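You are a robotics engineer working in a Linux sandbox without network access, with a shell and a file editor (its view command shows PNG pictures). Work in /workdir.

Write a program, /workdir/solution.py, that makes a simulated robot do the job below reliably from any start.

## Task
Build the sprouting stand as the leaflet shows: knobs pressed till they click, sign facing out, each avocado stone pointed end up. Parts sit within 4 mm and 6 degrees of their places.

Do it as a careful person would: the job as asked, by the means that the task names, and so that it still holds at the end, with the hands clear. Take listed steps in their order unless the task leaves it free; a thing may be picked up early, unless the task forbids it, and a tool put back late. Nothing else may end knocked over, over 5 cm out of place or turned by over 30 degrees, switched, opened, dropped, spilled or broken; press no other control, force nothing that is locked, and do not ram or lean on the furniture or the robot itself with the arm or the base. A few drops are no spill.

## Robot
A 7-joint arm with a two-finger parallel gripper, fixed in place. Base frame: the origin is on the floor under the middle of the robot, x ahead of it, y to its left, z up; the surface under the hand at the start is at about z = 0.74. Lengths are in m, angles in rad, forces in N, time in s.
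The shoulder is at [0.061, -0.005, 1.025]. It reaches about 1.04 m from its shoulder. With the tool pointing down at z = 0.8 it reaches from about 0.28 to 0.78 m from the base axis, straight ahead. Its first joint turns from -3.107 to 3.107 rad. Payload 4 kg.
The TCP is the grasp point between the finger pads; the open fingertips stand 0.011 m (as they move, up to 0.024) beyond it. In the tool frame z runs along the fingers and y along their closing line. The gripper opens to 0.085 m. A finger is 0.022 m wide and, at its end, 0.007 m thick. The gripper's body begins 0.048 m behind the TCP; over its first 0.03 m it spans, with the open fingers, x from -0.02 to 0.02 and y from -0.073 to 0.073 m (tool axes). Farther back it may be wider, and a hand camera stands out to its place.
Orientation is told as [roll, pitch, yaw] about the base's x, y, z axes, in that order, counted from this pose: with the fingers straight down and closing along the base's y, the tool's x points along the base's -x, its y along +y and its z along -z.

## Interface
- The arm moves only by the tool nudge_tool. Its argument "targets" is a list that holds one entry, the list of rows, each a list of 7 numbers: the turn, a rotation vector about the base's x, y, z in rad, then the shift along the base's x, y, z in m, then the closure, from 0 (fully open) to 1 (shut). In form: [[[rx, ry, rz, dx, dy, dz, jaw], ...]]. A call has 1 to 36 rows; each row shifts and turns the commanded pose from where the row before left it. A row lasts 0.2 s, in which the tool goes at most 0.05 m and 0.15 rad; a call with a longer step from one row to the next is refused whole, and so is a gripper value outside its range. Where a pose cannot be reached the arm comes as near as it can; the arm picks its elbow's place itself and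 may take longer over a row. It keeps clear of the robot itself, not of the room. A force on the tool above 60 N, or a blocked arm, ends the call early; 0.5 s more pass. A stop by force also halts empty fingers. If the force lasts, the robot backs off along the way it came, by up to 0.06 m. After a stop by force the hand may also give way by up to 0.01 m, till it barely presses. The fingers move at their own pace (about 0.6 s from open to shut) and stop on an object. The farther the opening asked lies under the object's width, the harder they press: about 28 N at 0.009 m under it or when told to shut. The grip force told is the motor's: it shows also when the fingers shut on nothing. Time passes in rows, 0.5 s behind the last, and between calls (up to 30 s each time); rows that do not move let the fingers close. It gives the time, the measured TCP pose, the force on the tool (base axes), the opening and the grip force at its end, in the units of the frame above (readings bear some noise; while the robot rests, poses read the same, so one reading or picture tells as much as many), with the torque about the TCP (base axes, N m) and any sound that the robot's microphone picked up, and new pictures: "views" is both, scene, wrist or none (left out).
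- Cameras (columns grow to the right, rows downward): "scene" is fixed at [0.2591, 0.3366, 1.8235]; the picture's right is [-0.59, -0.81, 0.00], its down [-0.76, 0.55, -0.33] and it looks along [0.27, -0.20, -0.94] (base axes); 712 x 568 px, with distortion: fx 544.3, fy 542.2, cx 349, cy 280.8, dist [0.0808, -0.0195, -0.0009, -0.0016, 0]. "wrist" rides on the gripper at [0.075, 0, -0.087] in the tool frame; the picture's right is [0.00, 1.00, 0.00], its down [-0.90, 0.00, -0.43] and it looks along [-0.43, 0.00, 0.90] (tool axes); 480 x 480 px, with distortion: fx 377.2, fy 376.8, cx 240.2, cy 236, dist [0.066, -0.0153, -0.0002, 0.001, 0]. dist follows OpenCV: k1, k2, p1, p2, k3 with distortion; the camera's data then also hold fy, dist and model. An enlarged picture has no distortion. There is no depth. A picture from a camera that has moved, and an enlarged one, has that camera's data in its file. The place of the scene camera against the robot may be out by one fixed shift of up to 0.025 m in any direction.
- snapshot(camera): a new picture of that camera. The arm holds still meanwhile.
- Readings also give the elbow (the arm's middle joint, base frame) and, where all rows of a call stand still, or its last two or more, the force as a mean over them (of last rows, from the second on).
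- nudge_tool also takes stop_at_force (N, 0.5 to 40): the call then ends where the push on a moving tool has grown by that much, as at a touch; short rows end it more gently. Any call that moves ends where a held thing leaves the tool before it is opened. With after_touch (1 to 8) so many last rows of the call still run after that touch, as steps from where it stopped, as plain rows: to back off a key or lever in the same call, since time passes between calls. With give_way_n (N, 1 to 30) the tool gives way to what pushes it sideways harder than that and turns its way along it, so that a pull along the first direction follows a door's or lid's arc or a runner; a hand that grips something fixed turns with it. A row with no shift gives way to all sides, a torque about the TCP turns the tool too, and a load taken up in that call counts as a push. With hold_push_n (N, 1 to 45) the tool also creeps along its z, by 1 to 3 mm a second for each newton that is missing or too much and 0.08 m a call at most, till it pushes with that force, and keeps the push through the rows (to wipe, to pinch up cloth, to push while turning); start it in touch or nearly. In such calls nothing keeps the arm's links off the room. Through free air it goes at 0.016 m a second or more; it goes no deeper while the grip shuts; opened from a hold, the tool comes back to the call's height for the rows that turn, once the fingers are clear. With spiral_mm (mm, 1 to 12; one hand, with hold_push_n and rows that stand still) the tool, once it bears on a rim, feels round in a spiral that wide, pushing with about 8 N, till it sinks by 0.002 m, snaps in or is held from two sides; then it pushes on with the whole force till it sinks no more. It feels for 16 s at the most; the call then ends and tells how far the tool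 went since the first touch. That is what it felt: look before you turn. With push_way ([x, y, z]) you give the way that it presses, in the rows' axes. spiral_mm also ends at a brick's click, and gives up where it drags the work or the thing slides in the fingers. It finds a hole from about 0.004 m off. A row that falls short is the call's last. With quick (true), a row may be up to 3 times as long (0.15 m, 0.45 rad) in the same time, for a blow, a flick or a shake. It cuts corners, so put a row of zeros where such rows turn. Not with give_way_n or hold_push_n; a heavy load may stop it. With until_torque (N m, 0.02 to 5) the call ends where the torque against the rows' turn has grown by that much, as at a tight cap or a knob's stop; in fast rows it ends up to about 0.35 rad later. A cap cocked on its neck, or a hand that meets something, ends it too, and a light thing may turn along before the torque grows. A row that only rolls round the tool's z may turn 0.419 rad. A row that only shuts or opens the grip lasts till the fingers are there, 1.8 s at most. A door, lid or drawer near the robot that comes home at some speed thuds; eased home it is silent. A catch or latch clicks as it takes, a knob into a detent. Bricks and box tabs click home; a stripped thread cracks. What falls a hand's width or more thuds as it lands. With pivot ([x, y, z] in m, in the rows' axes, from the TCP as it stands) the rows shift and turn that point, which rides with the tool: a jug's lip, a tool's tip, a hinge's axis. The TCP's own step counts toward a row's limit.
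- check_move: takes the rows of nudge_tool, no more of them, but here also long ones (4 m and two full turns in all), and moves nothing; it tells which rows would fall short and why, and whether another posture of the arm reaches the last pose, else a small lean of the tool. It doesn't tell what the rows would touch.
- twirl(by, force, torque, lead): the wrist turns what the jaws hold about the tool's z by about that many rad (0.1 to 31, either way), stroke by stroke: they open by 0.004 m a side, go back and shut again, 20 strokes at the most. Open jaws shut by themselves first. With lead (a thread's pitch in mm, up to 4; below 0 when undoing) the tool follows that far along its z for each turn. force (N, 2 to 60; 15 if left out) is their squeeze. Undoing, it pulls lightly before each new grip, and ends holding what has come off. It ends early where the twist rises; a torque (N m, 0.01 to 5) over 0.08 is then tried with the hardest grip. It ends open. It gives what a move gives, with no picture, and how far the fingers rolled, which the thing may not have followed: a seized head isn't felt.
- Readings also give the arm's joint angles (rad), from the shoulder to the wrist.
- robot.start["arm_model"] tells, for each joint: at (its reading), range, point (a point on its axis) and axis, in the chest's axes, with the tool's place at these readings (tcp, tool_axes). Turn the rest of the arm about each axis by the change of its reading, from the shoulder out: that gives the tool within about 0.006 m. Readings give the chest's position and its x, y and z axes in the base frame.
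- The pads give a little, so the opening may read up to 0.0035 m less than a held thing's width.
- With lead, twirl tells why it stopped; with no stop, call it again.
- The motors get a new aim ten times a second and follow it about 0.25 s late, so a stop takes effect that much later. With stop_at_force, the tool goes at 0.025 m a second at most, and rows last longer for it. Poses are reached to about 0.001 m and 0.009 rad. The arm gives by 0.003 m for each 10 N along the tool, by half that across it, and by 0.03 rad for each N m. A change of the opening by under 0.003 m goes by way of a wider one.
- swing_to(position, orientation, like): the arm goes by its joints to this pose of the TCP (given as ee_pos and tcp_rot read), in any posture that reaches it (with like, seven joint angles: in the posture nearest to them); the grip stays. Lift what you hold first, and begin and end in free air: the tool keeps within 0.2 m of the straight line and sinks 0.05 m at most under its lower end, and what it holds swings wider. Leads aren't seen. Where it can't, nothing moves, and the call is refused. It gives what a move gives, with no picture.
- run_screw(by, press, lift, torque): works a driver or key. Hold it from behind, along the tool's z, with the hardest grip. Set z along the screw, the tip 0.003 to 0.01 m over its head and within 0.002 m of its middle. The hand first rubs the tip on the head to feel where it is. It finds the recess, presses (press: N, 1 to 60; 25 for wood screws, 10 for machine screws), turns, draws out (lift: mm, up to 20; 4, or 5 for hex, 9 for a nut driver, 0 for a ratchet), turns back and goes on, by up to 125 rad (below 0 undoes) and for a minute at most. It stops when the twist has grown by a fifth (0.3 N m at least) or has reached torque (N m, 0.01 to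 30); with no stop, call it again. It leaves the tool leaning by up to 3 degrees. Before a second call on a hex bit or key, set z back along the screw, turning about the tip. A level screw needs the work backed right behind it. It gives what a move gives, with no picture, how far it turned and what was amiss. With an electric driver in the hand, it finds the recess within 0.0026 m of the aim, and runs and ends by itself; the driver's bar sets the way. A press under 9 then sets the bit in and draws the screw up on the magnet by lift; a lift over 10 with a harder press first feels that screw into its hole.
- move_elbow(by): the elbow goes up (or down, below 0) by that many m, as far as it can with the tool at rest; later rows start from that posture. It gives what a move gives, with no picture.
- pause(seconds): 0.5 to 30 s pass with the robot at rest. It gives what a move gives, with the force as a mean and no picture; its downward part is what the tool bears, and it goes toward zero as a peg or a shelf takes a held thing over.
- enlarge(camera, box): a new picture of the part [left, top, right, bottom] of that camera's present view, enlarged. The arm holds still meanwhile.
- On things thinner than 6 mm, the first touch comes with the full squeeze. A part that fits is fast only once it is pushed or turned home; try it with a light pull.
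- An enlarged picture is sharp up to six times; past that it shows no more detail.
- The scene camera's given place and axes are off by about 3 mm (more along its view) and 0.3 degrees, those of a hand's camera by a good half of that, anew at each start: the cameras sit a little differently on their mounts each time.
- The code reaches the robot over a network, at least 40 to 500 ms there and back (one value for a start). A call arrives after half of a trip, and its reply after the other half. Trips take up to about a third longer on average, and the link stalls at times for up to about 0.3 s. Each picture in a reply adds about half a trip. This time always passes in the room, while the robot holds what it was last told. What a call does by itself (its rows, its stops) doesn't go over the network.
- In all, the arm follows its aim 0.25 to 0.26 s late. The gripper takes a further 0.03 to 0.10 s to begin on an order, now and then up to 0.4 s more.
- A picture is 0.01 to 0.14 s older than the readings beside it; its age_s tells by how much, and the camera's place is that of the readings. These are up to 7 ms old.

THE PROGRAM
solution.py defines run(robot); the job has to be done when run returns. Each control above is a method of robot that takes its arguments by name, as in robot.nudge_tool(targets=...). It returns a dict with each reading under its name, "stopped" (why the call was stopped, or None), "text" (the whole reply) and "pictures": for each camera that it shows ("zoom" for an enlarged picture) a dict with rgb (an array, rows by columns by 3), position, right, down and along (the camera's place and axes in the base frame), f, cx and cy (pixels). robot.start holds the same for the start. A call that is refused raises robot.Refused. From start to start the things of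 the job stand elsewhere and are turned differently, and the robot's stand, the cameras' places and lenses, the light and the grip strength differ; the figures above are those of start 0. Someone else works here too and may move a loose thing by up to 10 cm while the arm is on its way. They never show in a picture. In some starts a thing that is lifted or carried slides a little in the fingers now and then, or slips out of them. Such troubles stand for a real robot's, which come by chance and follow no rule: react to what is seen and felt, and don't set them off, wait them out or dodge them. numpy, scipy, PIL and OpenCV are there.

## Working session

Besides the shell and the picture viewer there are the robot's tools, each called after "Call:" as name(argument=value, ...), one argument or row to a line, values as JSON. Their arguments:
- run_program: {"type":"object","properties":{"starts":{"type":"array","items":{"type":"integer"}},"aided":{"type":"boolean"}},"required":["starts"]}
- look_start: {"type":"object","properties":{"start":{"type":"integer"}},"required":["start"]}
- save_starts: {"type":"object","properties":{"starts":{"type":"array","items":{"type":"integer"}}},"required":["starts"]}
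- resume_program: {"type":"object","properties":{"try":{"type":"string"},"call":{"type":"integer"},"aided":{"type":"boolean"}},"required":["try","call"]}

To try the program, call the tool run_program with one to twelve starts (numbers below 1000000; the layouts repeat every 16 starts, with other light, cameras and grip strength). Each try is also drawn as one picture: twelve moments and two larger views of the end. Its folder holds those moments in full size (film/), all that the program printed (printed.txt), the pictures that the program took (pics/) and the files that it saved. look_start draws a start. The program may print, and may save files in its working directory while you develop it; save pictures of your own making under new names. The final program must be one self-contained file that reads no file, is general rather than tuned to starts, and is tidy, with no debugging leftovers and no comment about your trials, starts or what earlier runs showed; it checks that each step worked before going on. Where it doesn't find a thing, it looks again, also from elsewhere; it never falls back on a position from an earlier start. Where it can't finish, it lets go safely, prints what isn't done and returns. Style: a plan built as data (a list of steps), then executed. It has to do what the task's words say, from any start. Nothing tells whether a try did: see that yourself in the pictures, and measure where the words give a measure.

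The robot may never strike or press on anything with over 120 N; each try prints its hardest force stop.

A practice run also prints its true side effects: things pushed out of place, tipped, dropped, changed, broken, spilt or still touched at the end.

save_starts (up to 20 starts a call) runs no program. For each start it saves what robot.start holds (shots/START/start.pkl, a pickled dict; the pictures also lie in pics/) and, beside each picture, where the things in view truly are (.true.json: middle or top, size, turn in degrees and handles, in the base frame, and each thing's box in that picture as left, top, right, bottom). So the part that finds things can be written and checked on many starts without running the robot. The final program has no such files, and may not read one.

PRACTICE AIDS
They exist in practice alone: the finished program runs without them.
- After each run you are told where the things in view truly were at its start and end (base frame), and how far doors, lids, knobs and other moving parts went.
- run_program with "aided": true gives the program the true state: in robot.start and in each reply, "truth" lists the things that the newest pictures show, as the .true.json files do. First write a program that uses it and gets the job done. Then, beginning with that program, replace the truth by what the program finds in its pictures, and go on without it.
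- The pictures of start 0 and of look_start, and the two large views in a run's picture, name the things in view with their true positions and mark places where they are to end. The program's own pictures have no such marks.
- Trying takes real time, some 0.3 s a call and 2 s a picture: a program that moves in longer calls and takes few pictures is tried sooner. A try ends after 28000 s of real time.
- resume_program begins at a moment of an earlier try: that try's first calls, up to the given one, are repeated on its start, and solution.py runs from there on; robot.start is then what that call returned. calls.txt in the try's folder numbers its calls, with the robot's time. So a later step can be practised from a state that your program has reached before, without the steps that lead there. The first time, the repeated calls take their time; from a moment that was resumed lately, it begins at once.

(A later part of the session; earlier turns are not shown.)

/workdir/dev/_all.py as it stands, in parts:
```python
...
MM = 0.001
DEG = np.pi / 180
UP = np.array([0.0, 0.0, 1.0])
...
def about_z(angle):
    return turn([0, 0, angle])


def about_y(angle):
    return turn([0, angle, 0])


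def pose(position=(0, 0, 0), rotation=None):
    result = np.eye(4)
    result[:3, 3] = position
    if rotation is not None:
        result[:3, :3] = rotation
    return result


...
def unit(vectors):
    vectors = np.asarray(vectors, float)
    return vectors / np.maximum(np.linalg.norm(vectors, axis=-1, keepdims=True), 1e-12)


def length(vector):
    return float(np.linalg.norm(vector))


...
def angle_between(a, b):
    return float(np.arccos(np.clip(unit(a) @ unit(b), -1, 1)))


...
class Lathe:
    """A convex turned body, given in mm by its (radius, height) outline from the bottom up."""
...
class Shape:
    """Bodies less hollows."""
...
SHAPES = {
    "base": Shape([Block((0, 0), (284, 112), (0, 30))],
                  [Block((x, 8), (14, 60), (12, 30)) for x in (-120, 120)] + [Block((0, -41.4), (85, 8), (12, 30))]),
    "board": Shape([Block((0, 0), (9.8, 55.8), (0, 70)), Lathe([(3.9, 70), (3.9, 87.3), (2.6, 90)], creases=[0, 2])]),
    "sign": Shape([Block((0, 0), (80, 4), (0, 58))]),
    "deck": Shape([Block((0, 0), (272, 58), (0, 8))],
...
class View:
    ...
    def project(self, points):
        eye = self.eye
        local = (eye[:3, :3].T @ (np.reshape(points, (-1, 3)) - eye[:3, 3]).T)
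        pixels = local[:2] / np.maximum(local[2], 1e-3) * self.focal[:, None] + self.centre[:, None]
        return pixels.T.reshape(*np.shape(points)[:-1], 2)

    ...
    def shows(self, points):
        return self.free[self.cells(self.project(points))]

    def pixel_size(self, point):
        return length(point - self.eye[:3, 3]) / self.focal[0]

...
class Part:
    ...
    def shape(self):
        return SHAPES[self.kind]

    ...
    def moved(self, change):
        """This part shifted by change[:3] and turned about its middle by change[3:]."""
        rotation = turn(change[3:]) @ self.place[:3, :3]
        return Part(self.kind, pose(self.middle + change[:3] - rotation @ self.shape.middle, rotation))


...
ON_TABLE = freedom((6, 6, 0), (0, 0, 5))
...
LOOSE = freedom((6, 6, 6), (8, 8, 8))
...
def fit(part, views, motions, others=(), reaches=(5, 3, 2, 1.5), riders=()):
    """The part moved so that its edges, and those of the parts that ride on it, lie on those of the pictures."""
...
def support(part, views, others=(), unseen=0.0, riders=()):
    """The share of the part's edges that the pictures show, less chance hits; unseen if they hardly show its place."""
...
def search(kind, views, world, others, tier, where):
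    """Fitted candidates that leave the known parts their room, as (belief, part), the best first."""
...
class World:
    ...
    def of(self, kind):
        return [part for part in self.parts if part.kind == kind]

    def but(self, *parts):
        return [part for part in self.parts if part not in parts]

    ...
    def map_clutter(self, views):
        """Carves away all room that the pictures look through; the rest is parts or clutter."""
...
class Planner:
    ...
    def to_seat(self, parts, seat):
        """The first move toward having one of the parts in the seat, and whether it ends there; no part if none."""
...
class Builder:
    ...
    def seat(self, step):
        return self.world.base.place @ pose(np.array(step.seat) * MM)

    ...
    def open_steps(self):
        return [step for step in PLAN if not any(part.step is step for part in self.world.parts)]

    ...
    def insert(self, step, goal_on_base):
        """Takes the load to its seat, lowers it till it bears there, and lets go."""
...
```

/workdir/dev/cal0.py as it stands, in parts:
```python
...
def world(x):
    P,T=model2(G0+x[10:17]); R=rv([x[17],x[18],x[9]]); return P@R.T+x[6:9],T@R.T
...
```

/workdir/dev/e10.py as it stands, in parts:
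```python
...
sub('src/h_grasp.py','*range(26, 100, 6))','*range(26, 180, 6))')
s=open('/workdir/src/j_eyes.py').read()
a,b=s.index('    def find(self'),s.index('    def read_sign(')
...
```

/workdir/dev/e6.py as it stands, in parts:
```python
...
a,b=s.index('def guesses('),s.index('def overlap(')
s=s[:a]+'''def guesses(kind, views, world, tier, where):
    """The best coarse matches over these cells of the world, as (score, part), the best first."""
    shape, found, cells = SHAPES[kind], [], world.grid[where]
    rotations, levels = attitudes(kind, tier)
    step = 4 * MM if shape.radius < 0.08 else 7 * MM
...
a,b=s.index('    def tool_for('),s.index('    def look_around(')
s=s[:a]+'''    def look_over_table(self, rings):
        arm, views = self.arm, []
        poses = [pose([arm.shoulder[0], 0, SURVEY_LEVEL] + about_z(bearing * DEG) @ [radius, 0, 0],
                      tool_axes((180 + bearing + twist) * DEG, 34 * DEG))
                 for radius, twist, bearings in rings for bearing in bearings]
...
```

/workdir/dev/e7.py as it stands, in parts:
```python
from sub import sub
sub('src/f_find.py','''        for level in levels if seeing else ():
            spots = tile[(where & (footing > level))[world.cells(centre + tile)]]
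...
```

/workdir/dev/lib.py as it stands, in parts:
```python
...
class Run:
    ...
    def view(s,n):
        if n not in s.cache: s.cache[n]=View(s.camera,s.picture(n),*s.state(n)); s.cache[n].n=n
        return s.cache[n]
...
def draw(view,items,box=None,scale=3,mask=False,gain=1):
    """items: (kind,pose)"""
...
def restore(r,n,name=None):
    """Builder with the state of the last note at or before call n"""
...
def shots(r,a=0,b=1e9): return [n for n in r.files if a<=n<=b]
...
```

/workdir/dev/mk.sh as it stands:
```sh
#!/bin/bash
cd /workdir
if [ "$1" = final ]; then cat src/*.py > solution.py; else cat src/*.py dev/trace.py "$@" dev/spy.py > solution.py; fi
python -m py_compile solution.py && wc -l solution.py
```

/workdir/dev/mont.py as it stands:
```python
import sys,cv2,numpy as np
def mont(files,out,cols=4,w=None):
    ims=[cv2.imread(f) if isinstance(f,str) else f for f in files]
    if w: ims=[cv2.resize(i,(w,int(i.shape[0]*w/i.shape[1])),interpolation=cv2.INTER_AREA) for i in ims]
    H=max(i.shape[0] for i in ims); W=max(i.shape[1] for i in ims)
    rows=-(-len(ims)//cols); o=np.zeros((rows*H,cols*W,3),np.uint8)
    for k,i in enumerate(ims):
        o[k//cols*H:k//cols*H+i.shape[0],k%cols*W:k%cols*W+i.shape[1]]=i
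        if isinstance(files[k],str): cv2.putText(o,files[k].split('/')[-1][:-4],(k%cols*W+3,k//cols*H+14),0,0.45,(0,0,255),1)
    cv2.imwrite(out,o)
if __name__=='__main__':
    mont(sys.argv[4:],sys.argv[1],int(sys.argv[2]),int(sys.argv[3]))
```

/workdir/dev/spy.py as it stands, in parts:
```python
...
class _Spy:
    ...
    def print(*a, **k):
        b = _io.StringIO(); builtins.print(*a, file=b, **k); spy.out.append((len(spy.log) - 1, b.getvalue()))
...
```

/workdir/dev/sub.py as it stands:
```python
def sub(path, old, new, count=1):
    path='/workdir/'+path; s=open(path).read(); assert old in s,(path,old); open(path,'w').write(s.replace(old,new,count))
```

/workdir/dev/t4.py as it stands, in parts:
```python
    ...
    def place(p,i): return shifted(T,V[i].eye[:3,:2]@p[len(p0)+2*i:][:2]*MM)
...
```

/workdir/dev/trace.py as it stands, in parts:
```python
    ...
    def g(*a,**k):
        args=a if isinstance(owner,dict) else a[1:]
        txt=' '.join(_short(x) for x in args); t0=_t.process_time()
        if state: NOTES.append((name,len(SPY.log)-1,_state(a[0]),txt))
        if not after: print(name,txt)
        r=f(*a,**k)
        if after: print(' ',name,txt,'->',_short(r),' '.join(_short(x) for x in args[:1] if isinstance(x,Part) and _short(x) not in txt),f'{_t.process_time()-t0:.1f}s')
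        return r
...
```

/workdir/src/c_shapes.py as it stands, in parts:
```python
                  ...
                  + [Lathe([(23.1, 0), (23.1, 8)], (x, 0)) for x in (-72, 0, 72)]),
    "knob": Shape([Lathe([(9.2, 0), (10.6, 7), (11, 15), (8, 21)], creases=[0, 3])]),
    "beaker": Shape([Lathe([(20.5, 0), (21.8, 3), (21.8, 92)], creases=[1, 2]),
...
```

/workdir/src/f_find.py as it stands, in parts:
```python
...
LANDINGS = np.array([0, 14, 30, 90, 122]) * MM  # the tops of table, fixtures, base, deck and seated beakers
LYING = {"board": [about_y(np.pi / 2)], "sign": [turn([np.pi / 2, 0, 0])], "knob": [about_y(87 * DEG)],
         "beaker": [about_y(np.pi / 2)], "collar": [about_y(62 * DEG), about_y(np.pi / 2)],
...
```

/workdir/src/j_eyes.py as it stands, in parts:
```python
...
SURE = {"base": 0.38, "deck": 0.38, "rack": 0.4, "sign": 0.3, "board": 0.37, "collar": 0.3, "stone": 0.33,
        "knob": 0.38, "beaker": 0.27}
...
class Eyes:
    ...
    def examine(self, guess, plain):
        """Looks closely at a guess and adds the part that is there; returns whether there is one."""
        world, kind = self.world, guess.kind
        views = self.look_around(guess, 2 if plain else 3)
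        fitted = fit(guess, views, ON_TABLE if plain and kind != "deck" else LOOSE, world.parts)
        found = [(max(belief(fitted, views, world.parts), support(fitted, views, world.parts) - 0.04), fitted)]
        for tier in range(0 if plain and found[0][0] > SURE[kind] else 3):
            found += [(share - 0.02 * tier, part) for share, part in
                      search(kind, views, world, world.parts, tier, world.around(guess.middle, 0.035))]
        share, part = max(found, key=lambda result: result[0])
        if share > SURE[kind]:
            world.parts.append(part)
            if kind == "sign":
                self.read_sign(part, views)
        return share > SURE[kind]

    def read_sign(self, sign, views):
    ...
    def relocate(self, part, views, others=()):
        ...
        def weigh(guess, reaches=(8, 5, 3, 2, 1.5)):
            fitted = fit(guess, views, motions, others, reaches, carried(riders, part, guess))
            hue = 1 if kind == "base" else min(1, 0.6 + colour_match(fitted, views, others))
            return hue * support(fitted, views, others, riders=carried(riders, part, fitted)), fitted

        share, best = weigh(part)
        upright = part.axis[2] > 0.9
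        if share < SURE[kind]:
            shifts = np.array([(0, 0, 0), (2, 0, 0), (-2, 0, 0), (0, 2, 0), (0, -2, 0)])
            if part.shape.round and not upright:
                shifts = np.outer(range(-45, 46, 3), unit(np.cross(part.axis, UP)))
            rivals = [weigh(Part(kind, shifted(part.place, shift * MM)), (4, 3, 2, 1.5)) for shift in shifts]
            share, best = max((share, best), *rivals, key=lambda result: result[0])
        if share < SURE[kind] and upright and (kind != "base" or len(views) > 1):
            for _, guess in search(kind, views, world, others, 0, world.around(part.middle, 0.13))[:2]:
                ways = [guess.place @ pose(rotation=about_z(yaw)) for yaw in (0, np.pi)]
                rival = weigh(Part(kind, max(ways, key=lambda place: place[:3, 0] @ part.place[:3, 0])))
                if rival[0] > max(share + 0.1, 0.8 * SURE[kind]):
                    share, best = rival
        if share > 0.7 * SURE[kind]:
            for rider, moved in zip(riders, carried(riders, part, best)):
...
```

View /workdir/dev/o.png

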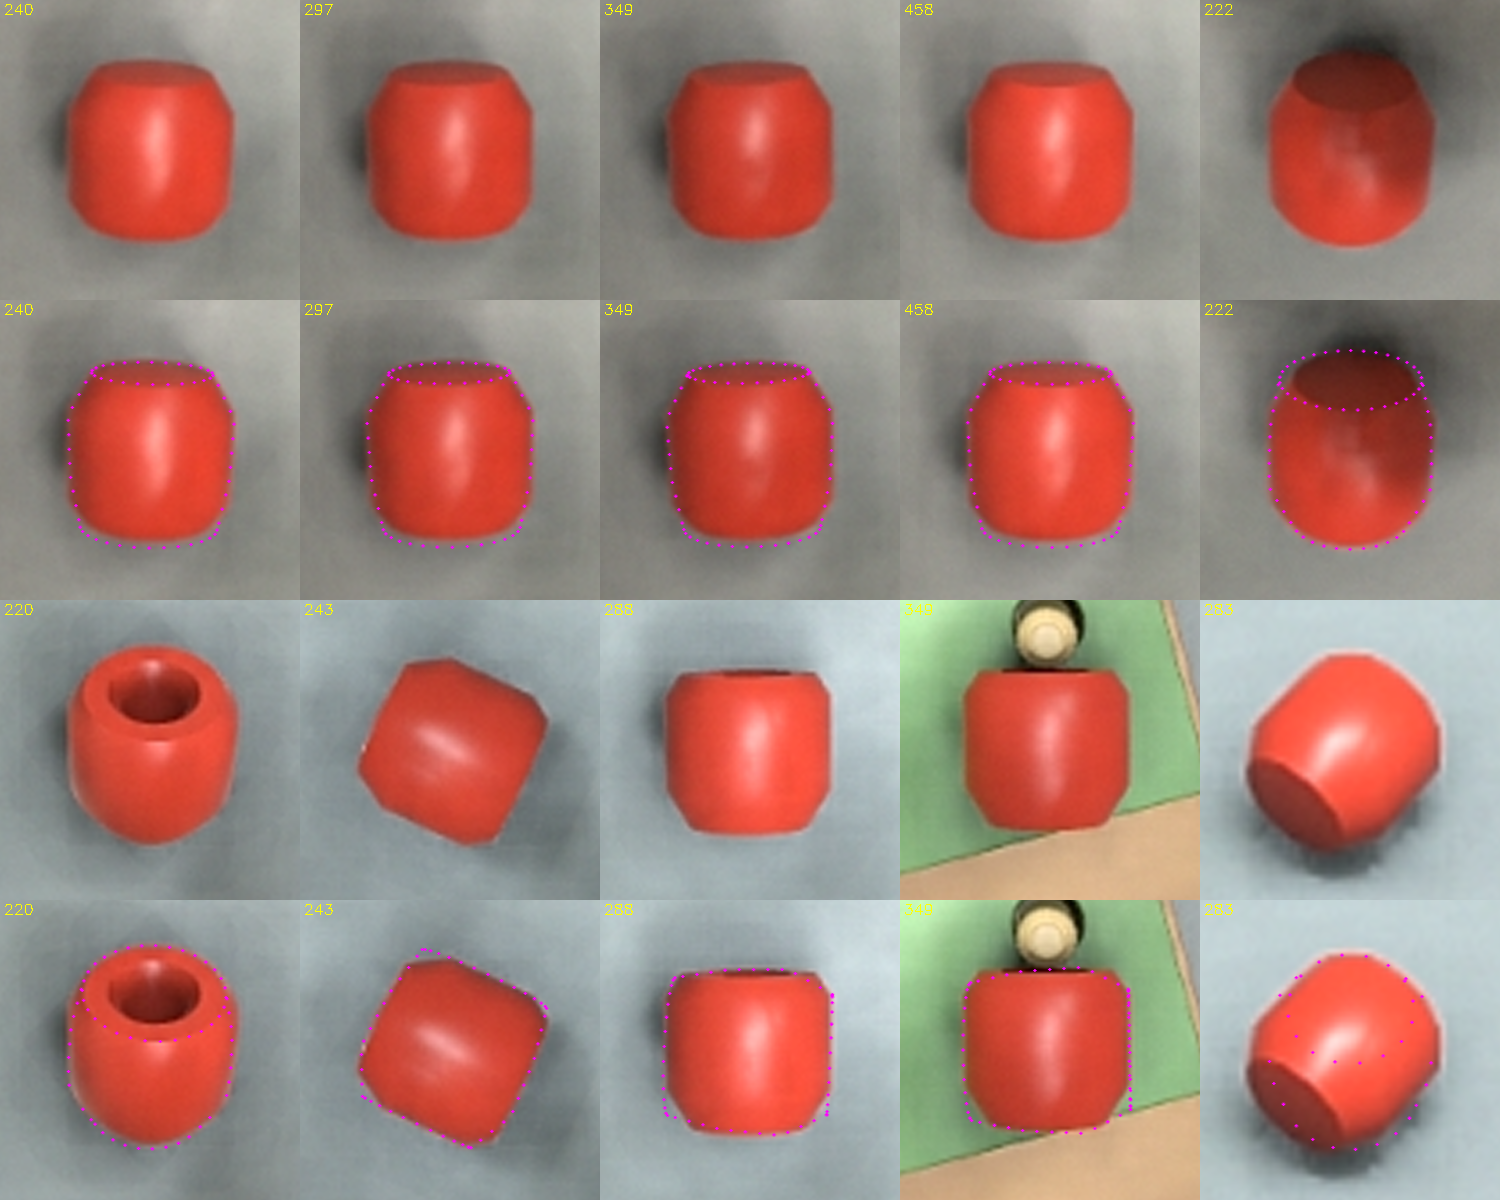

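```bash
cd /workdir/dev && export OMP_NUM_THREADS=1 OPENBLAS_NUM_THREADS=1; cat > t28.py <<'E'
from lib import *
import _all,re
def knob(x):
    r0,r1,z1,r2,z2,r3,h,rh=x
    return Shape([Lathe([(r0,0),(r1,z1),(r2,z2),(r3,h)],creases=[0,3])],[Lathe([(rh,0),(4,4)],creases=[0])])
x=np.array([9.3,10.9,2.6,11,16,7.8,21,6.0]); old=SHAPES['knob']; SHAPES['knob']=knob(x)
def flipped(p): return p.moved(np.r_[0,0,0,np.pi*unit(np.cross(p.axis,[.01,0,1]))])
sets=[]
for pat,groups in (('018_start52',[(240,240),(297,297),(349,349),(458,458),(222,222),(207,218)]),('018_start51',[(220,220),(243,243),(288,288),(349,349),(279,285),(188,194),(341,347)])):
    r=Run(pat)
    for a,e in groups:
        ns=shots(r,a,e); b=restore(r,e,'work_on'); V=[r.view(n) for n in ns]; t=[t for n in ns for t in r.log[n]['truth'] if t['name'].endswith('knob') and t['tilt']>30][0]
        R=about_y(t['tilt']*DEG); c=[]
        for y in range(0,360,15):
            rot=about_z(y*DEG)@R; c.append(fit(Part('knob',pose(t['centre']-rot@[0,0,.0105],rot)),V,ON_TABLE if len(V)==1 else LOOSE))
        p=max(c,key=lambda p:support(p,V)); sets.append([p,V,ON_TABLE if len(V)==1 else LOOSE,'lying'])
for pat in ('018_start50','018_start52','018_start49','015_start39','015_start43'):
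    r=Run(pat)
    for note in [n for n in r.notes if n[0]=='relocate' and n[3].startswith('knob')][:1]:
        m=re.search(r'(\w+)\(([-\d.]+),([-\d.]+),([-\d.]+) .*\[v(\d+)\]',note[3]); b=restore(r,note[1],'relocate'); p=min(b.world.of('knob'),key=lambda p:length(p.middle-np.array(m.groups()[1:4],float)*MM))
        sets.append([p,[r.view(int(m[5]))],ON_TABLE,'up'])
        V=[v for v in map(r.view,shots(r,0,45)) if v.shows(p.middle)]; sets.append([p,V,ON_TABLE,'survey'])
def score(refit=True):
    o=[]
    for s in sets:
        p=fit(s[0],s[1],s[2],(),(3,2,1.5)); o.append(support(p,s[1]))
    return np.array(o)
SHAPES['knob']=old; print('old',score()); SHAPES['knob']=knob(x); best=score().mean(); print('new',score())
for it in range(2):
    for i in range(len(x)):
        for d in (.3,-.3) if i not in (2,4) else (.7,-.7):
            for _ in range(3):
                y=x.copy(); y[i]+=d; SHAPES['knob']=knob(y); s=score().mean()
                if s>best+.001: best,x=s,y
                else: break
    print(x,best,flush=True)
SHAPES['knob']=knob(x); print(score())
for p,V,m,k in sets:
    if k=='lying': print(len(V),round(angle_between(p.axis,UP)/DEG),'%.2f flipped %.2f'%(support(fit(p,V,m),V),support(fit(flipped(p),V,m),V)))
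E
timeout 570 python -u t28.py
```

```text
old [0.42 0.27 0.42 0.43 0.49 0.39 0.43 0.51 0.45 0.42 0.49 0.49 0.45 0.54 0.58 0.47 0.52 0.06 0.5  0.52 0.6  0.54 0.57]
new [0.37 0.33 0.4  0.4  0.4  0.42 0.45 0.42 0.46 0.43 0.41 0.45 0.45 0.46 0.54 0.49 0.48 0.08 0.51 0.48 0.6  0.52 0.57]
[ 8.4 10.9  4.  10.7 15.3  8.1 20.7  6. ] 0.5001180427232719
[ 8.4 10.9  4.  10.7 15.3  8.1 20.7  6. ] 0.5001180427232719
[0.59 0.27 0.58 0.59 0.68 0.54 0.34 0.5  0.43 0.49 0.54 0.52 0.48 0.53 0.6  0.47 0.5  0.07 0.51 0.54 0.63 0.52 0.57]
1 85 0.59 flipped 0.42
1 85 0.33 flipped 0.26
1 85 0.57 flipped 0.42
1 85 0.59 flipped 0.40
1 85 0.68 flipped 0.28
4 85 0.54 flipped 0.40
1 120 0.34 flipped 0.30
1 90 0.50 flipped 0.47
1 85 0.44 flipped 0.44
1 85 0.49 flipped 0.49
3 84 0.55 flipped 0.48
3 119 0.52 flipped 0.51
3 84 0.49 flipped 0.52
```

```bash
cd /workdir/dev && export OMP_NUM_THREADS=1 OPENBLAS_NUM_THREADS=1; cat > t29.py <<'E'
from lib import *
from scipy.optimize import least_squares
import re
# fit the knob's profile to red silhouettes
def contour(v,c):
    u=v.project(c); h=int(.02/v.pixel_size(c)); x0,y0=int(u[0]-h),int(u[1]-h); im=v.rgb[y0:y0+2*h,x0:x0+2*h]
    im=cv2.resize(im,None,fx=6,fy=6,interpolation=cv2.INTER_CUBIC); g=im[...,1]; red=np.log((im[...,0]+6).clip(1)/(g+6).clip(1))
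    m=red>.4; gi=cv2.blur(g*cv2.erode(np.uint8(m),np.ones((19,19))),(61,61))/(cv2.blur(np.float32(cv2.erode(np.uint8(m),np.ones((19,19)))),(61,61))+1e-6)
    o=np.float32(1-cv2.dilate(np.uint8(m),np.ones((19,19)))); go=cv2.blur(g*o,(41,41))/(cv2.blur(o,(41,41))+1e-6)
    band=(cv2.dilate(np.uint8(m),np.ones((13,13)))>0)&~(cv2.erode(np.uint8(m),np.ones((13,13)))>0)
    m[band]=(g<(gi+go)/2)[band]
    c=max(cv2.findContours(np.uint8(m),cv2.RETR_EXTERNAL,cv2.CHAIN_APPROX_NONE)[0],key=len)[::6,0]
    return (c+.5)/6-.5+[x0,y0]
def pts(x):
    a=np.arange(48)*np.pi/24; return np.vstack([np.c_[r*np.cos(a),r*np.sin(a),z+0*a] for r,z in ((x[0],0),(x[1],x[2]),(x[3],x[4]),(x[5],x[6]))])*MM
def resid(x,q,v,C,z):
    rot=about_z(q[2])@about_y(q[3]); P=v.project(np.array([q[0],q[1],z])+(pts(x)-[0,0,.0105])@rot.T); H=cv2.convexHull(np.float32(P))[:,0].astype(float)
    a=H; d=np.roll(H,-1,0)-H; n=unit(d[:,::-1]*[1,-1]); n*=np.sign(np.sum(n*(a-a.mean(0)),1))[:,None]
    return ((C[:,None]-a)*n).sum(2).max(1)
x=np.array([9.3,10.9,2.6,11,16,7.8,21.]); S=[]
for pat,ns in (('018_start52',(240,297,349,458,222)),('018_start51',(220,243,288))):
    r=Run(pat)
    for n in ns:
        restore(r,n,'work_on'); v=r.view(n); t=[t for t in r.log[n]['truth'] if t['name'].endswith('knob') and t['tilt']>30][0]; c=np.array(t['centre']); C=contour(v,c)
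        fits=[least_squares(lambda q:np.r_[resid(x,q,v,C,c[2]),(q[3]-t['tilt']*DEG)*100],[c[0],c[1],y*DEG,t['tilt']*DEG],diff_step=1e-4,x_scale=[1e-3,1e-3,.1,.1],loss='soft_l1',f_scale=.3) for y in range(5,360,30)]
        fits.sort(key=lambda f:f.cost); f=fits[0]; print(n,round(f.cost,1),[round(g.cost,1) for g in fits if np.cos(g.x[2]-f.x[2])<-.8][:1],f.x[2:]/DEG,t['tilt']); S.append([v,C,c[2],f.x,t['tilt']*DEG])
f=least_squares(lambda y:np.concatenate([np.r_[resid(y[:7],y[7+4*i:11+4*i],s[0],s[1],s[2]),(y[10+4*i]-s[4])*100] for i,s in enumerate(S)]),np.r_[x,np.concatenate([s[3] for s in S])],diff_step=1e-4,x_scale=[1]*7+[1e-3,1e-3,.1,.1]*len(S),loss='soft_l1',f_scale=.3,max_nfev=40)
print(f.x[:7],f.cost,np.std(f.fun))
E
timeout 570 python -u t29.py
```

```text
240 23.2 [np.float64(27.6)] [298.34  90.41] 85
297 21.1 [np.float64(26.7)] [297.78  90.62] 85
349 22.2 [np.float64(27.7)] [298.11  90.51] 85
458 20.3 [np.float64(26.7)] [297.69  90.53] 85
222 32.4 [np.float64(37.9)] [41.83 84.94] 85
220 26.8 [np.float64(43.4)] [106.04 136.07] 120
243 16.9 [np.float64(26.3)] [185.5   94.39] 90
288 11.3 [np.float64(30.9)] [142.27  81.74] 85
[ 8.77 10.69  2.85 10.75 14.93  7.92 20.12] 39.5458299257327 0.3320159784728737
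```

```bash
cd /workdir && cat > /tmp/e5.py <<'E'
import sys; sys.path.insert(0,'/workdir/dev')
from sub import sub
sub('src/c_shapes.py','''Shape([Lathe([(9.2, 0), (10.6, 7), (11, 15), (8, 21)], creases=[0, 3])]),''',
'''Shape([Lathe([(8.9, 0), (10.85, 3), (10.85, 15), (8, 20.4)], creases=[0, 3])],
                  [Lathe([(5.8, 0), (4.5, 3)], creases=[0])]),''')
sub('src/f_find.py','"knob": [about_y(87 * DEG)],','"knob": [about_y(120 * DEG), about_y(88 * DEG)],')
E
python /tmp/e5.py; cd dev; export OMP_NUM_THREADS=1 OPENBLAS_NUM_THREADS=1; cat > t30.py <<'E'
# which end is which, in close looks at fallen round parts
from lib import *
def flipped(p): return p.moved(np.r_[0,0,0,np.pi*unit(np.cross(p.axis,[.01,0,1]))])
rows=[]
for pat,kind,groups in (('018_start52','knob',[(207,218)]),('018_start51','knob',[(279,285),(188,194),(341,347)]),('018_start50','beaker',[(276,283)]),('018_start51','beaker',[(499,505)])):
    if len(sys.argv)>1 and kind!=sys.argv[1]: continue
    r=Run(pat)
    for a,e in groups:
        b=restore(r,e+1,'work_on'); V=[r.view(n) for n in shots(r,a,e)][-3:]; p=max(b.world.of(kind),key=lambda p:abs(np.sin(angle_between(p.axis,UP)))); O=b.world.but(p)
        c=[fit(q,V,LOOSE,O) for q in (p,flipped(p))]
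        print(pat,kind,a,[('%.2f'%support(q,V,O),round(angle_between(q.axis,UP)/DEG),np.round([support(q,[v],O) for v in V],2)) for q in c])
        rows.append(np.hstack([cv2.resize(draw(v,[(kind,q.place)],None,3,gain=1.3),(250,250)) for q in c for v in V]))
cv2.imwrite('o.png',np.vstack(rows))
E
rm -f o.png; timeout 570 python -u t30.py
```

```text
018_start52 knob 207 [('0.44', 90, array([0.27, 0.39, 0.55])), ('0.57', 85, array([0.45, 0.57, 0.57]))]
018_start51 knob 279 [('0.56', 85, array([0.45, 0.6 , 0.54])), ('0.46', 91, array([0.53, 0.41, 0.37]))]
018_start51 knob 188 [('0.55', 121, array([0.42, 0.56, 0.59])), ('0.48', 62, array([0.46, 0.48, 0.41]))]
018_start51 knob 341 [('0.57', 84, array([0.55, 0.4 , 0.62])), ('0.46', 90, array([0.55, 0.41, 0.35]))]
018_start50 beaker 276 [('0.40', 90, array([0.47, 0.34, 0.41])), ('0.28', 90, array([0.38, 0.19, 0.27]))]
018_start51 beaker 499 [('0.37', 90, array([0.37, 0.37, 0.34])), ('0.26', 91, array([0.26, 0.29, 0.21]))]
```

View /workdir/dev/o.png

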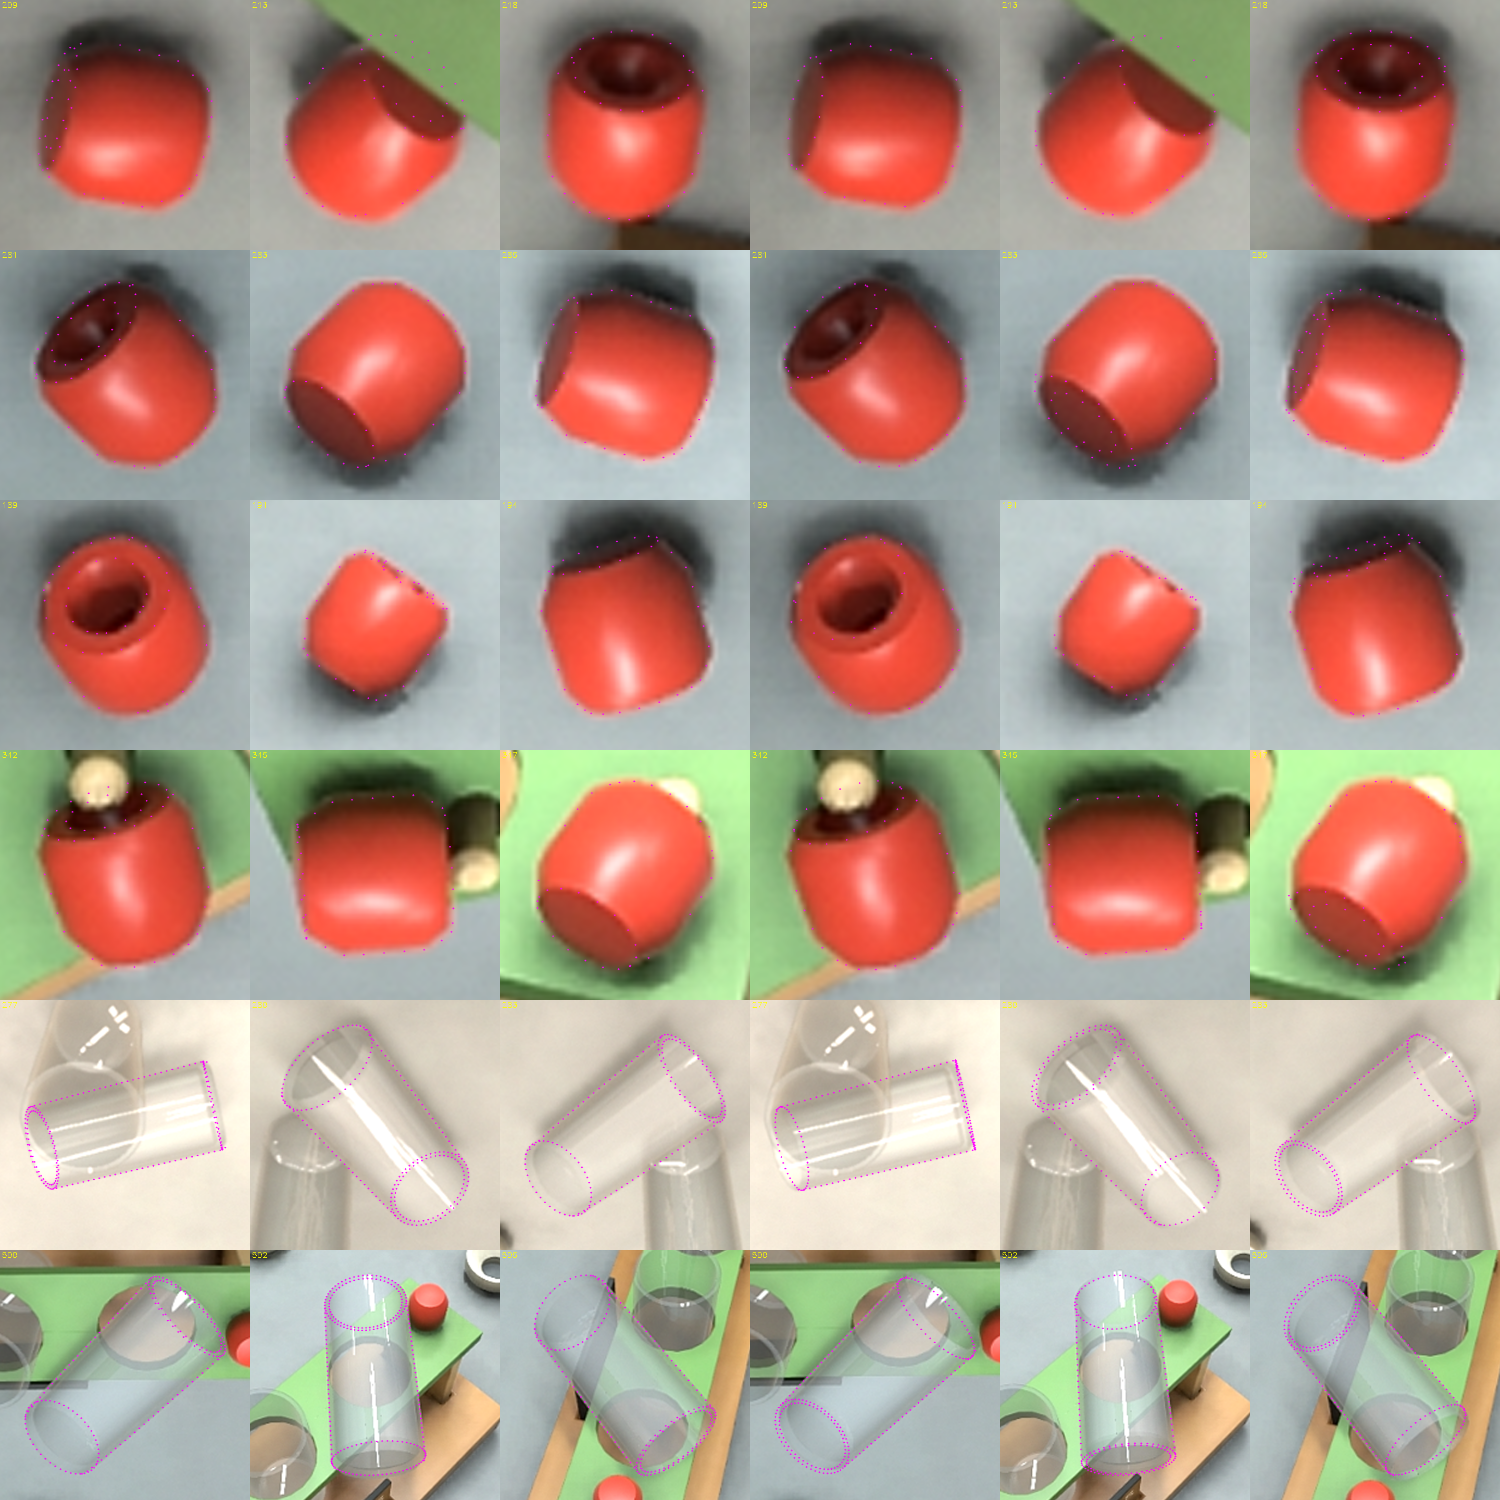

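```bash
cd /workdir && cat > /tmp/e6.py <<'E'
import sys; sys.path.insert(0,'/workdir/dev')
from sub import sub
sub('src/j_eyes.py','''            shifts = np.array([(0, 0, 0), (2, 0, 0), (-2, 0, 0), (0, 2, 0), (0, -2, 0)])
            if part.shape.round and not upright:
                shifts = np.outer(range(-45, 46, 3), unit(np.cross(part.axis, UP)))
''','''            shifts = np.array([(0, 0, 0), (2, 0, 0), (-2, 0, 0), (0, 2, 0), (0, -2, 0)])
            if part.shape.round and not upright:
                rolled = np.outer(range(-36, 37, 6), unit(np.cross(part.axis, UP)))
                shifts = (shifts + rolled[:, None]).reshape(-1, 3)
''')
sub('src/j_eyes.py','''        share, part = max(found, key=lambda result: result[0])
        if share > SURE[kind]:
            world.parts.append(part)
''','''        share, part = max(found, key=lambda result: result[0])
        if part.shape.round and not plain:
            end_for_end = part.moved(np.r_[0, 0, 0, np.pi * part.place[:3, 0]])
            part = max(part, fit(end_for_end, views, LOOSE, world.parts), key=lambda way: support(way, views, world.parts))
        if share > SURE[kind]:
            world.parts.append(part)
''')
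E
python /tmp/e6.py; cd dev;  export OMP_NUM_THREADS=1 OPENBLAS_NUM_THREADS=1; (timeout 550 python -u t26.py '018*' > /tmp/a.txt 2>&1 &) ; cat > t31.py <<'E'
# planning for the fallen parts of run 018
from lib import *
for pat,n in (('018_start52',218),('018_start51',214),('018_start51',285),('018_start51',347),('018_start51',505),('018_start50',325),('018_start49',246)):
    r=Run(pat); b=restore(r,n,'work_on'); w=b.world; s=[x for x in r.notes if x[0]=='survey' and x[1]<n][-1][1]
    w.map_clutter([r.view(k) for k in shots(r,s)[:11]]); st=b.open_steps()[0]
    for hop in range(3):
        loose=[p for p in w.of(st.kind) if not p.step]; t0=time.process_time(); m,direct=b.planner.to_seat(loose,b.seat(st))
        if not m.part: print(pat,n,'no way'); break
        def lean(T): return round(np.degrees(np.arctan2(T[2,0],-T[2,2])))
        print(pat,n,st.name,'tilt',round(angle_between(m.part.axis,UP)/DEG),'cost %.1f'%m.cost,'leans',lean(m.start@m.hold),lean(m.goal@m.hold),'direct' if direct else 'to tilt %.0f'%(angle_between(m.goal[:3,2],UP)/DEG),'%.0fs'%(time.process_time()-t0))
        if direct: break
        m.part.place=m.goal
E
timeout 550 python -u t31.py; sleep 45; cat /tmp/a.txt
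```

```text
018_start52 218 right knob tilt 91 cost 0.5 leans -1 -4 to tilt 88 13s
018_start52 218 right knob tilt 88 cost 4.3 leans -26 62 direct 13s
018_start51 214 right knob tilt 120 cost 0.7 leans 16 -16 to tilt 88 14s
018_start51 214 right knob tilt 88 cost 4.4 leans 50 -38 direct 14s
018_start51 285 right knob tilt 86 cost 4.0 leans 54 -32 direct 13s
018_start51 347 right knob tilt 86 cost 5.1 leans -18 68 direct 15s
018_start51 505 right beaker tilt 90 cost 3.9 leans -28 62 to tilt 0 33s
018_start51 505 right beaker tilt 0 cost 0.1 leans 0 0 direct 1s
018_start50 325 right beaker tilt 90 cost 0.6 leans -14 -14 to tilt 90 29s
018_start50 325 right beaker tilt 90 cost 3.1 leans -34 56 direct 29s
018_start49 246 no way
018_start49 8 deck[118] True moved1 err0.5 s0.62 c0.91 v0.73 t0 0s | deck[160] True moved1 err0.3 s0.63 c0.91 v0.73 t0 0s | knob[178] True moved51 err0.2 s0.53 c0.87 v0.47 t0 1s
018_start50 19 beaker[330] True moved14 err0.6 s0.32 c0.91 v1.00 t90 3s | beaker[337] True moved19 err1.7 s0.38 c0.89 v1.00 t90 3s | beaker[344] True moved18 err1.5 s0.36 c0.89 v1.00 t90 3s | beaker[351] False moved0 err17.6 s0.05 c0.91 v1.00 t90 3s | beaker[358] True moved18 err1.2 s0.37 c0.90 v1.00 t90 3s | beaker[365] True moved18 err1.7 s0.35 c0.91 v1.00 t90 3s | beaker[372] True moved19 err1.5 s0.37 c0.90 v1.00 t90 3s | beaker[379] True moved19 err1.4 s0.37 c0.90 v1.00 t90 3s | beaker[386] True moved18 err1.5 s0.36 c0.91 v1.00 t90 3s
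018_start51 19 knob[243] False moved0 err13.9 s0.00 c0.24 v1.00 t87 2s | beaker[467] False moved0 err481.8 s0.05 c0.93 v1.00 t180 3s | collar[807] False moved0 err615.0 s0.02 c0.84 v1.00 t66 3s
018_start52 14 deck[130] True moved1 err0.6 s0.61 c0.91 v0.73 t0 0s | knob[222] True moved0 err0.9 s0.33 c0.87 v1.00 t91 2s | knob[240] True moved2 err1.4 s0.29 c0.81 v1.00 t87 2s | knob[297] True moved0 err2.1 s0.33 c0.84 v1.00 t87 2s | knob[349] True moved0 err1.8 s0.37 c0.80 v1.00 t87 2s | knob[402] True moved1 err2.1 s0.36 c0.84 v1.00 t87 3s | knob[458] True moved1 err1.4 s0.38 c0.86 v1.00 t87 3s
```

```bash
cd /workdir && dev/mk.sh
```

```text
1882 solution.py
```

Call:
run_program(
  starts=[53,54,55,56],
  aided=true,
)

```text
start 53: the program ran to its end; ended at 2190 s after 941 calls; force stops 0; side effects: none; picture: runs/019_start53/film.png
truly, at the start (base frame, m): slotted oak base middle [0.469, 0.234, 0.755], turned -165.0 degrees; end board middle [0.566, 0.537, 0.79], turned -21.0 degrees; end board middle [0.612, 0.518, 0.79], turned -21.0 degrees; chalk sign middle [0.518, 0.556, 0.774], turned -111.0 degrees; holed deck middle [0.694, 0.192, 0.758], turned -92.0 degrees; clear beaker middle [0.548, 0.008, 0.786], turned 66.0 degrees; sprouting collar middle [0.536, -0.081, 0.75], turned -11.0 degrees; avocado stone middle [0.482, 0.412, 0.767], turned -89.0 degrees; clear beaker middle [0.379, 0.062, 0.786], turned -3.0 degrees; sprouting collar middle [0.645, -0.03, 0.75], turned -24.0 degrees; avocado stone middle [0.548, 0.413, 0.767], turned -89.0 degrees; clear beaker middle [0.495, 0.077, 0.786], turned 95.0 degrees; sprouting collar middle [0.724, -0.148, 0.75], turned 114.0 degrees; avocado stone middle [0.708, 0.45,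 0.763], turned -171.0 degrees; wooden knob middle [0.46, 0.005, 0.75], turned 89.0 degrees; wooden knob middle [0.381, -0.113, 0.75], turned -178.0 degrees
truly, at the end (base frame, m): slotted oak base middle [0.47, 0.287, 0.755], turned -159.0 degrees; end board middle [0.584, 0.323, 0.797], turned 21.0 degrees; chalk sign middle [0.455, 0.325, 0.781], turned -158.0 degrees; holed deck middle [0.471, 0.28, 0.826], turned 21.0 degrees; clear beaker middle [0.47, 0.28, 0.816], turned -50.0 degrees; sprouting collar middle [0.402, 0.254, 0.864], turned 127.0 degrees; avocado stone middle [0.47, 0.28, 0.881], turned -10.0 degrees; sprouting collar middle [0.535, 0.307, 0.864], turned 128.0 degrees; avocado stone middle [0.535, 0.307, 0.881], turned -66.0 degrees; clear beaker middle [0.536, 0.306, 0.816], turned 55.0 degrees; sprouting collar middle [0.47, 0.28, 0.864], turned -107.0 degrees; avocado stone middle [0.403, 0.254, 0.881], turned -26.0 degrees; wooden knob middle [0.583, 0.322, 0.841], turned 19.0 degrees; stone rack middle [0.551, 0.416, 0.746], turned -89.0 degrees; deck rest middle [0.695, 0.192, 0.747], turned -92.0 degrees; slotted parts rest middle [0.56, 0.541, 0.748], turned -112.0 degrees
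Not done: middle stone, left stone, right stone

start 54: the program ran to its end; ended at 925 s after 403 calls; force stops 0; side effects: none; picture: runs/019_start54/film.png
truly, at the start (base frame, m): slotted oak base middle [0.392, 0.225, 0.755], turned -171.0 degrees; end board middle [0.445, 0.52, 0.79], turned 25.0 degrees; end board middle [0.49, 0.541, 0.79], turned 25.0 degrees; chalk sign middle [0.398, 0.498, 0.774], turned -65.0 degrees; holed deck middle [0.685, 0.156, 0.758], turned -87.0 degrees; clear beaker middle [0.761, -0.199, 0.786], turned -164.0 degrees; sprouting collar middle [0.516, -0.097, 0.75], turned -163.0 degrees; avocado stone middle [0.489, 0.393, 0.767], turned -88.0 degrees; clear beaker middle [0.68, -0.172, 0.786], turned -171.0 degrees; sprouting collar middle [0.388, 0.096, 0.75], turned -104.0 degrees; avocado stone middle [0.555, 0.395, 0.767], turned -88.0 degrees; clear beaker middle [0.67, -0.07, 0.786], turned -101.0 degrees; sprouting collar middle [0.748, -0.109, 0.75], turned 0.0 degrees; avocado stone middle [0.706, 0.392, 0.763], turned -13.0 degrees; wooden knob middle [0.605, -0.002, 0.75], turned 179.0 degrees; wooden knob middle [0.569, 0.254, 0.75], turned -7.0 degrees
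truly, at the end (base frame, m): slotted oak base middle [0.392, 0.225, 0.755], turned -171.0 degrees; end board middle [0.512, 0.235, 0.797], turned 9.0 degrees; end board middle [0.274, 0.199, 0.797], turned 9.0 degrees; chalk sign middle [0.386, 0.265, 0.781], turned -171.0 degrees; holed deck middle [0.393, 0.217, 0.826], turned 9.0 degrees; clear beaker middle [0.323, 0.206, 0.816], turned -140.0 degrees; sprouting collar middle [0.393, 0.216, 0.864], turned -52.0 degrees; avocado stone middle [0.393, 0.216, 0.881], turned 11.0 degrees; clear beaker middle [0.393, 0.216, 0.816], turned 62.0 degrees; sprouting collar middle [0.323, 0.207, 0.864], turned -110.0 degrees; avocado stone middle [0.464, 0.229, 0.881], turned 40.0 degrees; clear beaker middle [0.465, 0.228, 0.816], turned 163.0 degrees; sprouting collar middle [0.464, 0.229, 0.864], turned 129.0 degrees; avocado stone middle [0.323, 0.207, 0.881], turned 71.0 degrees; wooden knob middle [0.512, 0.235, 0.841], turned 37.0 degrees; wooden knob middle [0.274, 0.199, 0.841], turned 122.0 degrees
The stand is built.

start 55: the program ran to its end; ended at 97 s after 49 calls; force stops 0; side effects: none; picture: runs/019_start55/film.png
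truly, at the start (base frame, m): slotted oak base middle [0.522, 0.295, 0.755], turned -91.0 degrees; end board middle [0.461, 0.606, 0.79], turned -2.0 degrees; end board middle [0.511, 0.604, 0.79], turned -2.0 degrees; chalk sign middle [0.409, 0.608, 0.774], turned -92.0 degrees; holed deck middle [0.709, 0.354, 0.757], turned -92.0 degrees; clear beaker middle [0.366, 0.349, 0.786], turned 163.0 degrees; sprouting collar middle [0.591, -0.033, 0.75], turned -89.0 degrees; avocado stone middle [0.418, 0.479, 0.767], turned -88.0 degrees; clear beaker middle [0.706, 0.05, 0.786], turned -98.0 degrees; sprouting collar middle [0.58, 0.076, 0.75], turned -40.0 degrees; avocado stone middle [0.484, 0.481, 0.767], turned -88.0 degrees; clear beaker middle [0.843, -0.02, 0.786], turned 35.0 degrees; sprouting collar middle [0.462, 0.068, 0.75], turned 4.0 degrees; avocado stone middle [0.656, 0.623, 0.763], turned -50.0 degrees; wooden knob middle [0.42, 0.149, 0.75], turned -6.0 degrees; wooden knob middle [0.376, 0.087, 0.75], turned -94.0 degrees
truly, at the end (base frame, m): slotted oak base middle [0.522, 0.295, 0.755], turned -91.0 degrees; end board middle [0.461, 0.606, 0.79], turned -2.0 degrees; end board middle [0.511, 0.604, 0.79], turned -2.0 degrees; chalk sign middle [0.409, 0.608, 0.774], turned -92.0 degrees; holed deck middle [0.709, 0.354, 0.757], turned -92.0 degrees; clear beaker middle [0.366, 0.349, 0.786], turned 163.0 degrees; sprouting collar middle [0.591, -0.033, 0.75], turned -89.0 degrees; avocado stone middle [0.418, 0.479, 0.767], turned -88.0 degrees; clear beaker middle [0.706, 0.05, 0.786], turned -98.0 degrees; sprouting collar middle [0.58, 0.076, 0.75], turned -40.0 degrees; avocado stone middle [0.484, 0.481, 0.767], turned -88.0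 degrees; clear beaker middle [0.843, -0.02, 0.786], turned 35.0 degrees; sprouting collar middle [0.462, 0.068, 0.75], turned 4.0 degrees; avocado stone middle [0.656, 0.623, 0.763], turned -50.0 degrees; freezer stick middle [0.512, -0.141, 0.796], turned -90.0 degrees; freezer stick middle [0.57, -0.141, 0.796], turned -90.0 degrees
Not done: left end board, right end board, sign, deck, left knob, right knob, middle beaker, left beaker, right beaker, middle collar, left collar, right collar, middle stone, left stone, right stone

start 56: the program ran to its end; ended at 1097 s after 542 calls; force stops 0; side effects: none; picture: runs/019_start56/film.png
truly, at the start (base frame, m): slotted oak base middle [0.56, 0.287, 0.755], turned -91.0 degrees; end board middle [0.472, 0.62, 0.79], turned 13.0 degrees; end board middle [0.521, 0.631, 0.79], turned 13.0 degrees; chalk sign middle [0.421, 0.608, 0.774], turned -77.0 degrees; holed deck middle [0.714, 0.239, 0.752], turned -98.0 degrees; clear beaker middle [0.533, 0.053, 0.786], turned -179.0 degrees; sprouting collar middle [0.461, 0.0, 0.75], turned 108.0 degrees; avocado stone middle [0.484, 0.486, 0.767], turned -94.0 degrees; clear beaker middle [0.632, 0.024, 0.786], turned 115.0 degrees; sprouting collar middle [0.658, -0.062, 0.75], turned 28.0 degrees; avocado stone middle [0.55, 0.481, 0.767], turned -94.0 degrees; clear beaker middle [0.459, 0.109, 0.786], turned 0.0 degrees; sprouting collar middle [0.76, -0.079, 0.75], turned 32.0 degrees; avocado stone middle [0.632, 0.59, 0.763], turned -49.0 degrees; wooden knob middle [0.447, 0.281, 0.75], turned -70.0 degrees; wooden knob middle [0.47, 0.164, 0.75], turned -163.0 degrees
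truly, at the end (base frame, m): slotted oak base middle [0.56, 0.287, 0.755], turned -91.0 degrees; end board middle [0.57, 0.407, 0.797], turned 89.0 degrees; end board middle [0.566, 0.167, 0.797], turned 89.0 degrees; chalk sign middle [0.518, 0.288, 0.781], turned -91.0 degrees; holed deck middle [0.568, 0.287, 0.826], turned 89.0 degrees; clear beaker middle [0.567, 0.215, 0.816], turned 56.0 degrees; sprouting collar middle [0.567, 0.215, 0.864], turned -118.0 degrees; avocado stone middle [0.566, 0.288, 0.881], turned 70.0 degrees; clear beaker middle [0.566, 0.287, 0.816], turned -171.0 degrees; sprouting collar middle [0.566, 0.288, 0.864], turned 87.0 degrees; avocado stone middle [0.567, 0.216, 0.881], turned -155.0 degrees; clear beaker middle [0.569, 0.36, 0.816], turned -136.0 degrees; sprouting collar middle [0.57, 0.36, 0.864], turned 134.0 degrees; avocado stone middle [0.57, 0.36, 0.881], turned -125.0 degrees; wooden knob middle [0.57, 0.407, 0.841], turned 139.0 degrees; wooden knob middle [0.566, 0.167, 0.841], turned 121.0 degrees
The stand is built.
```

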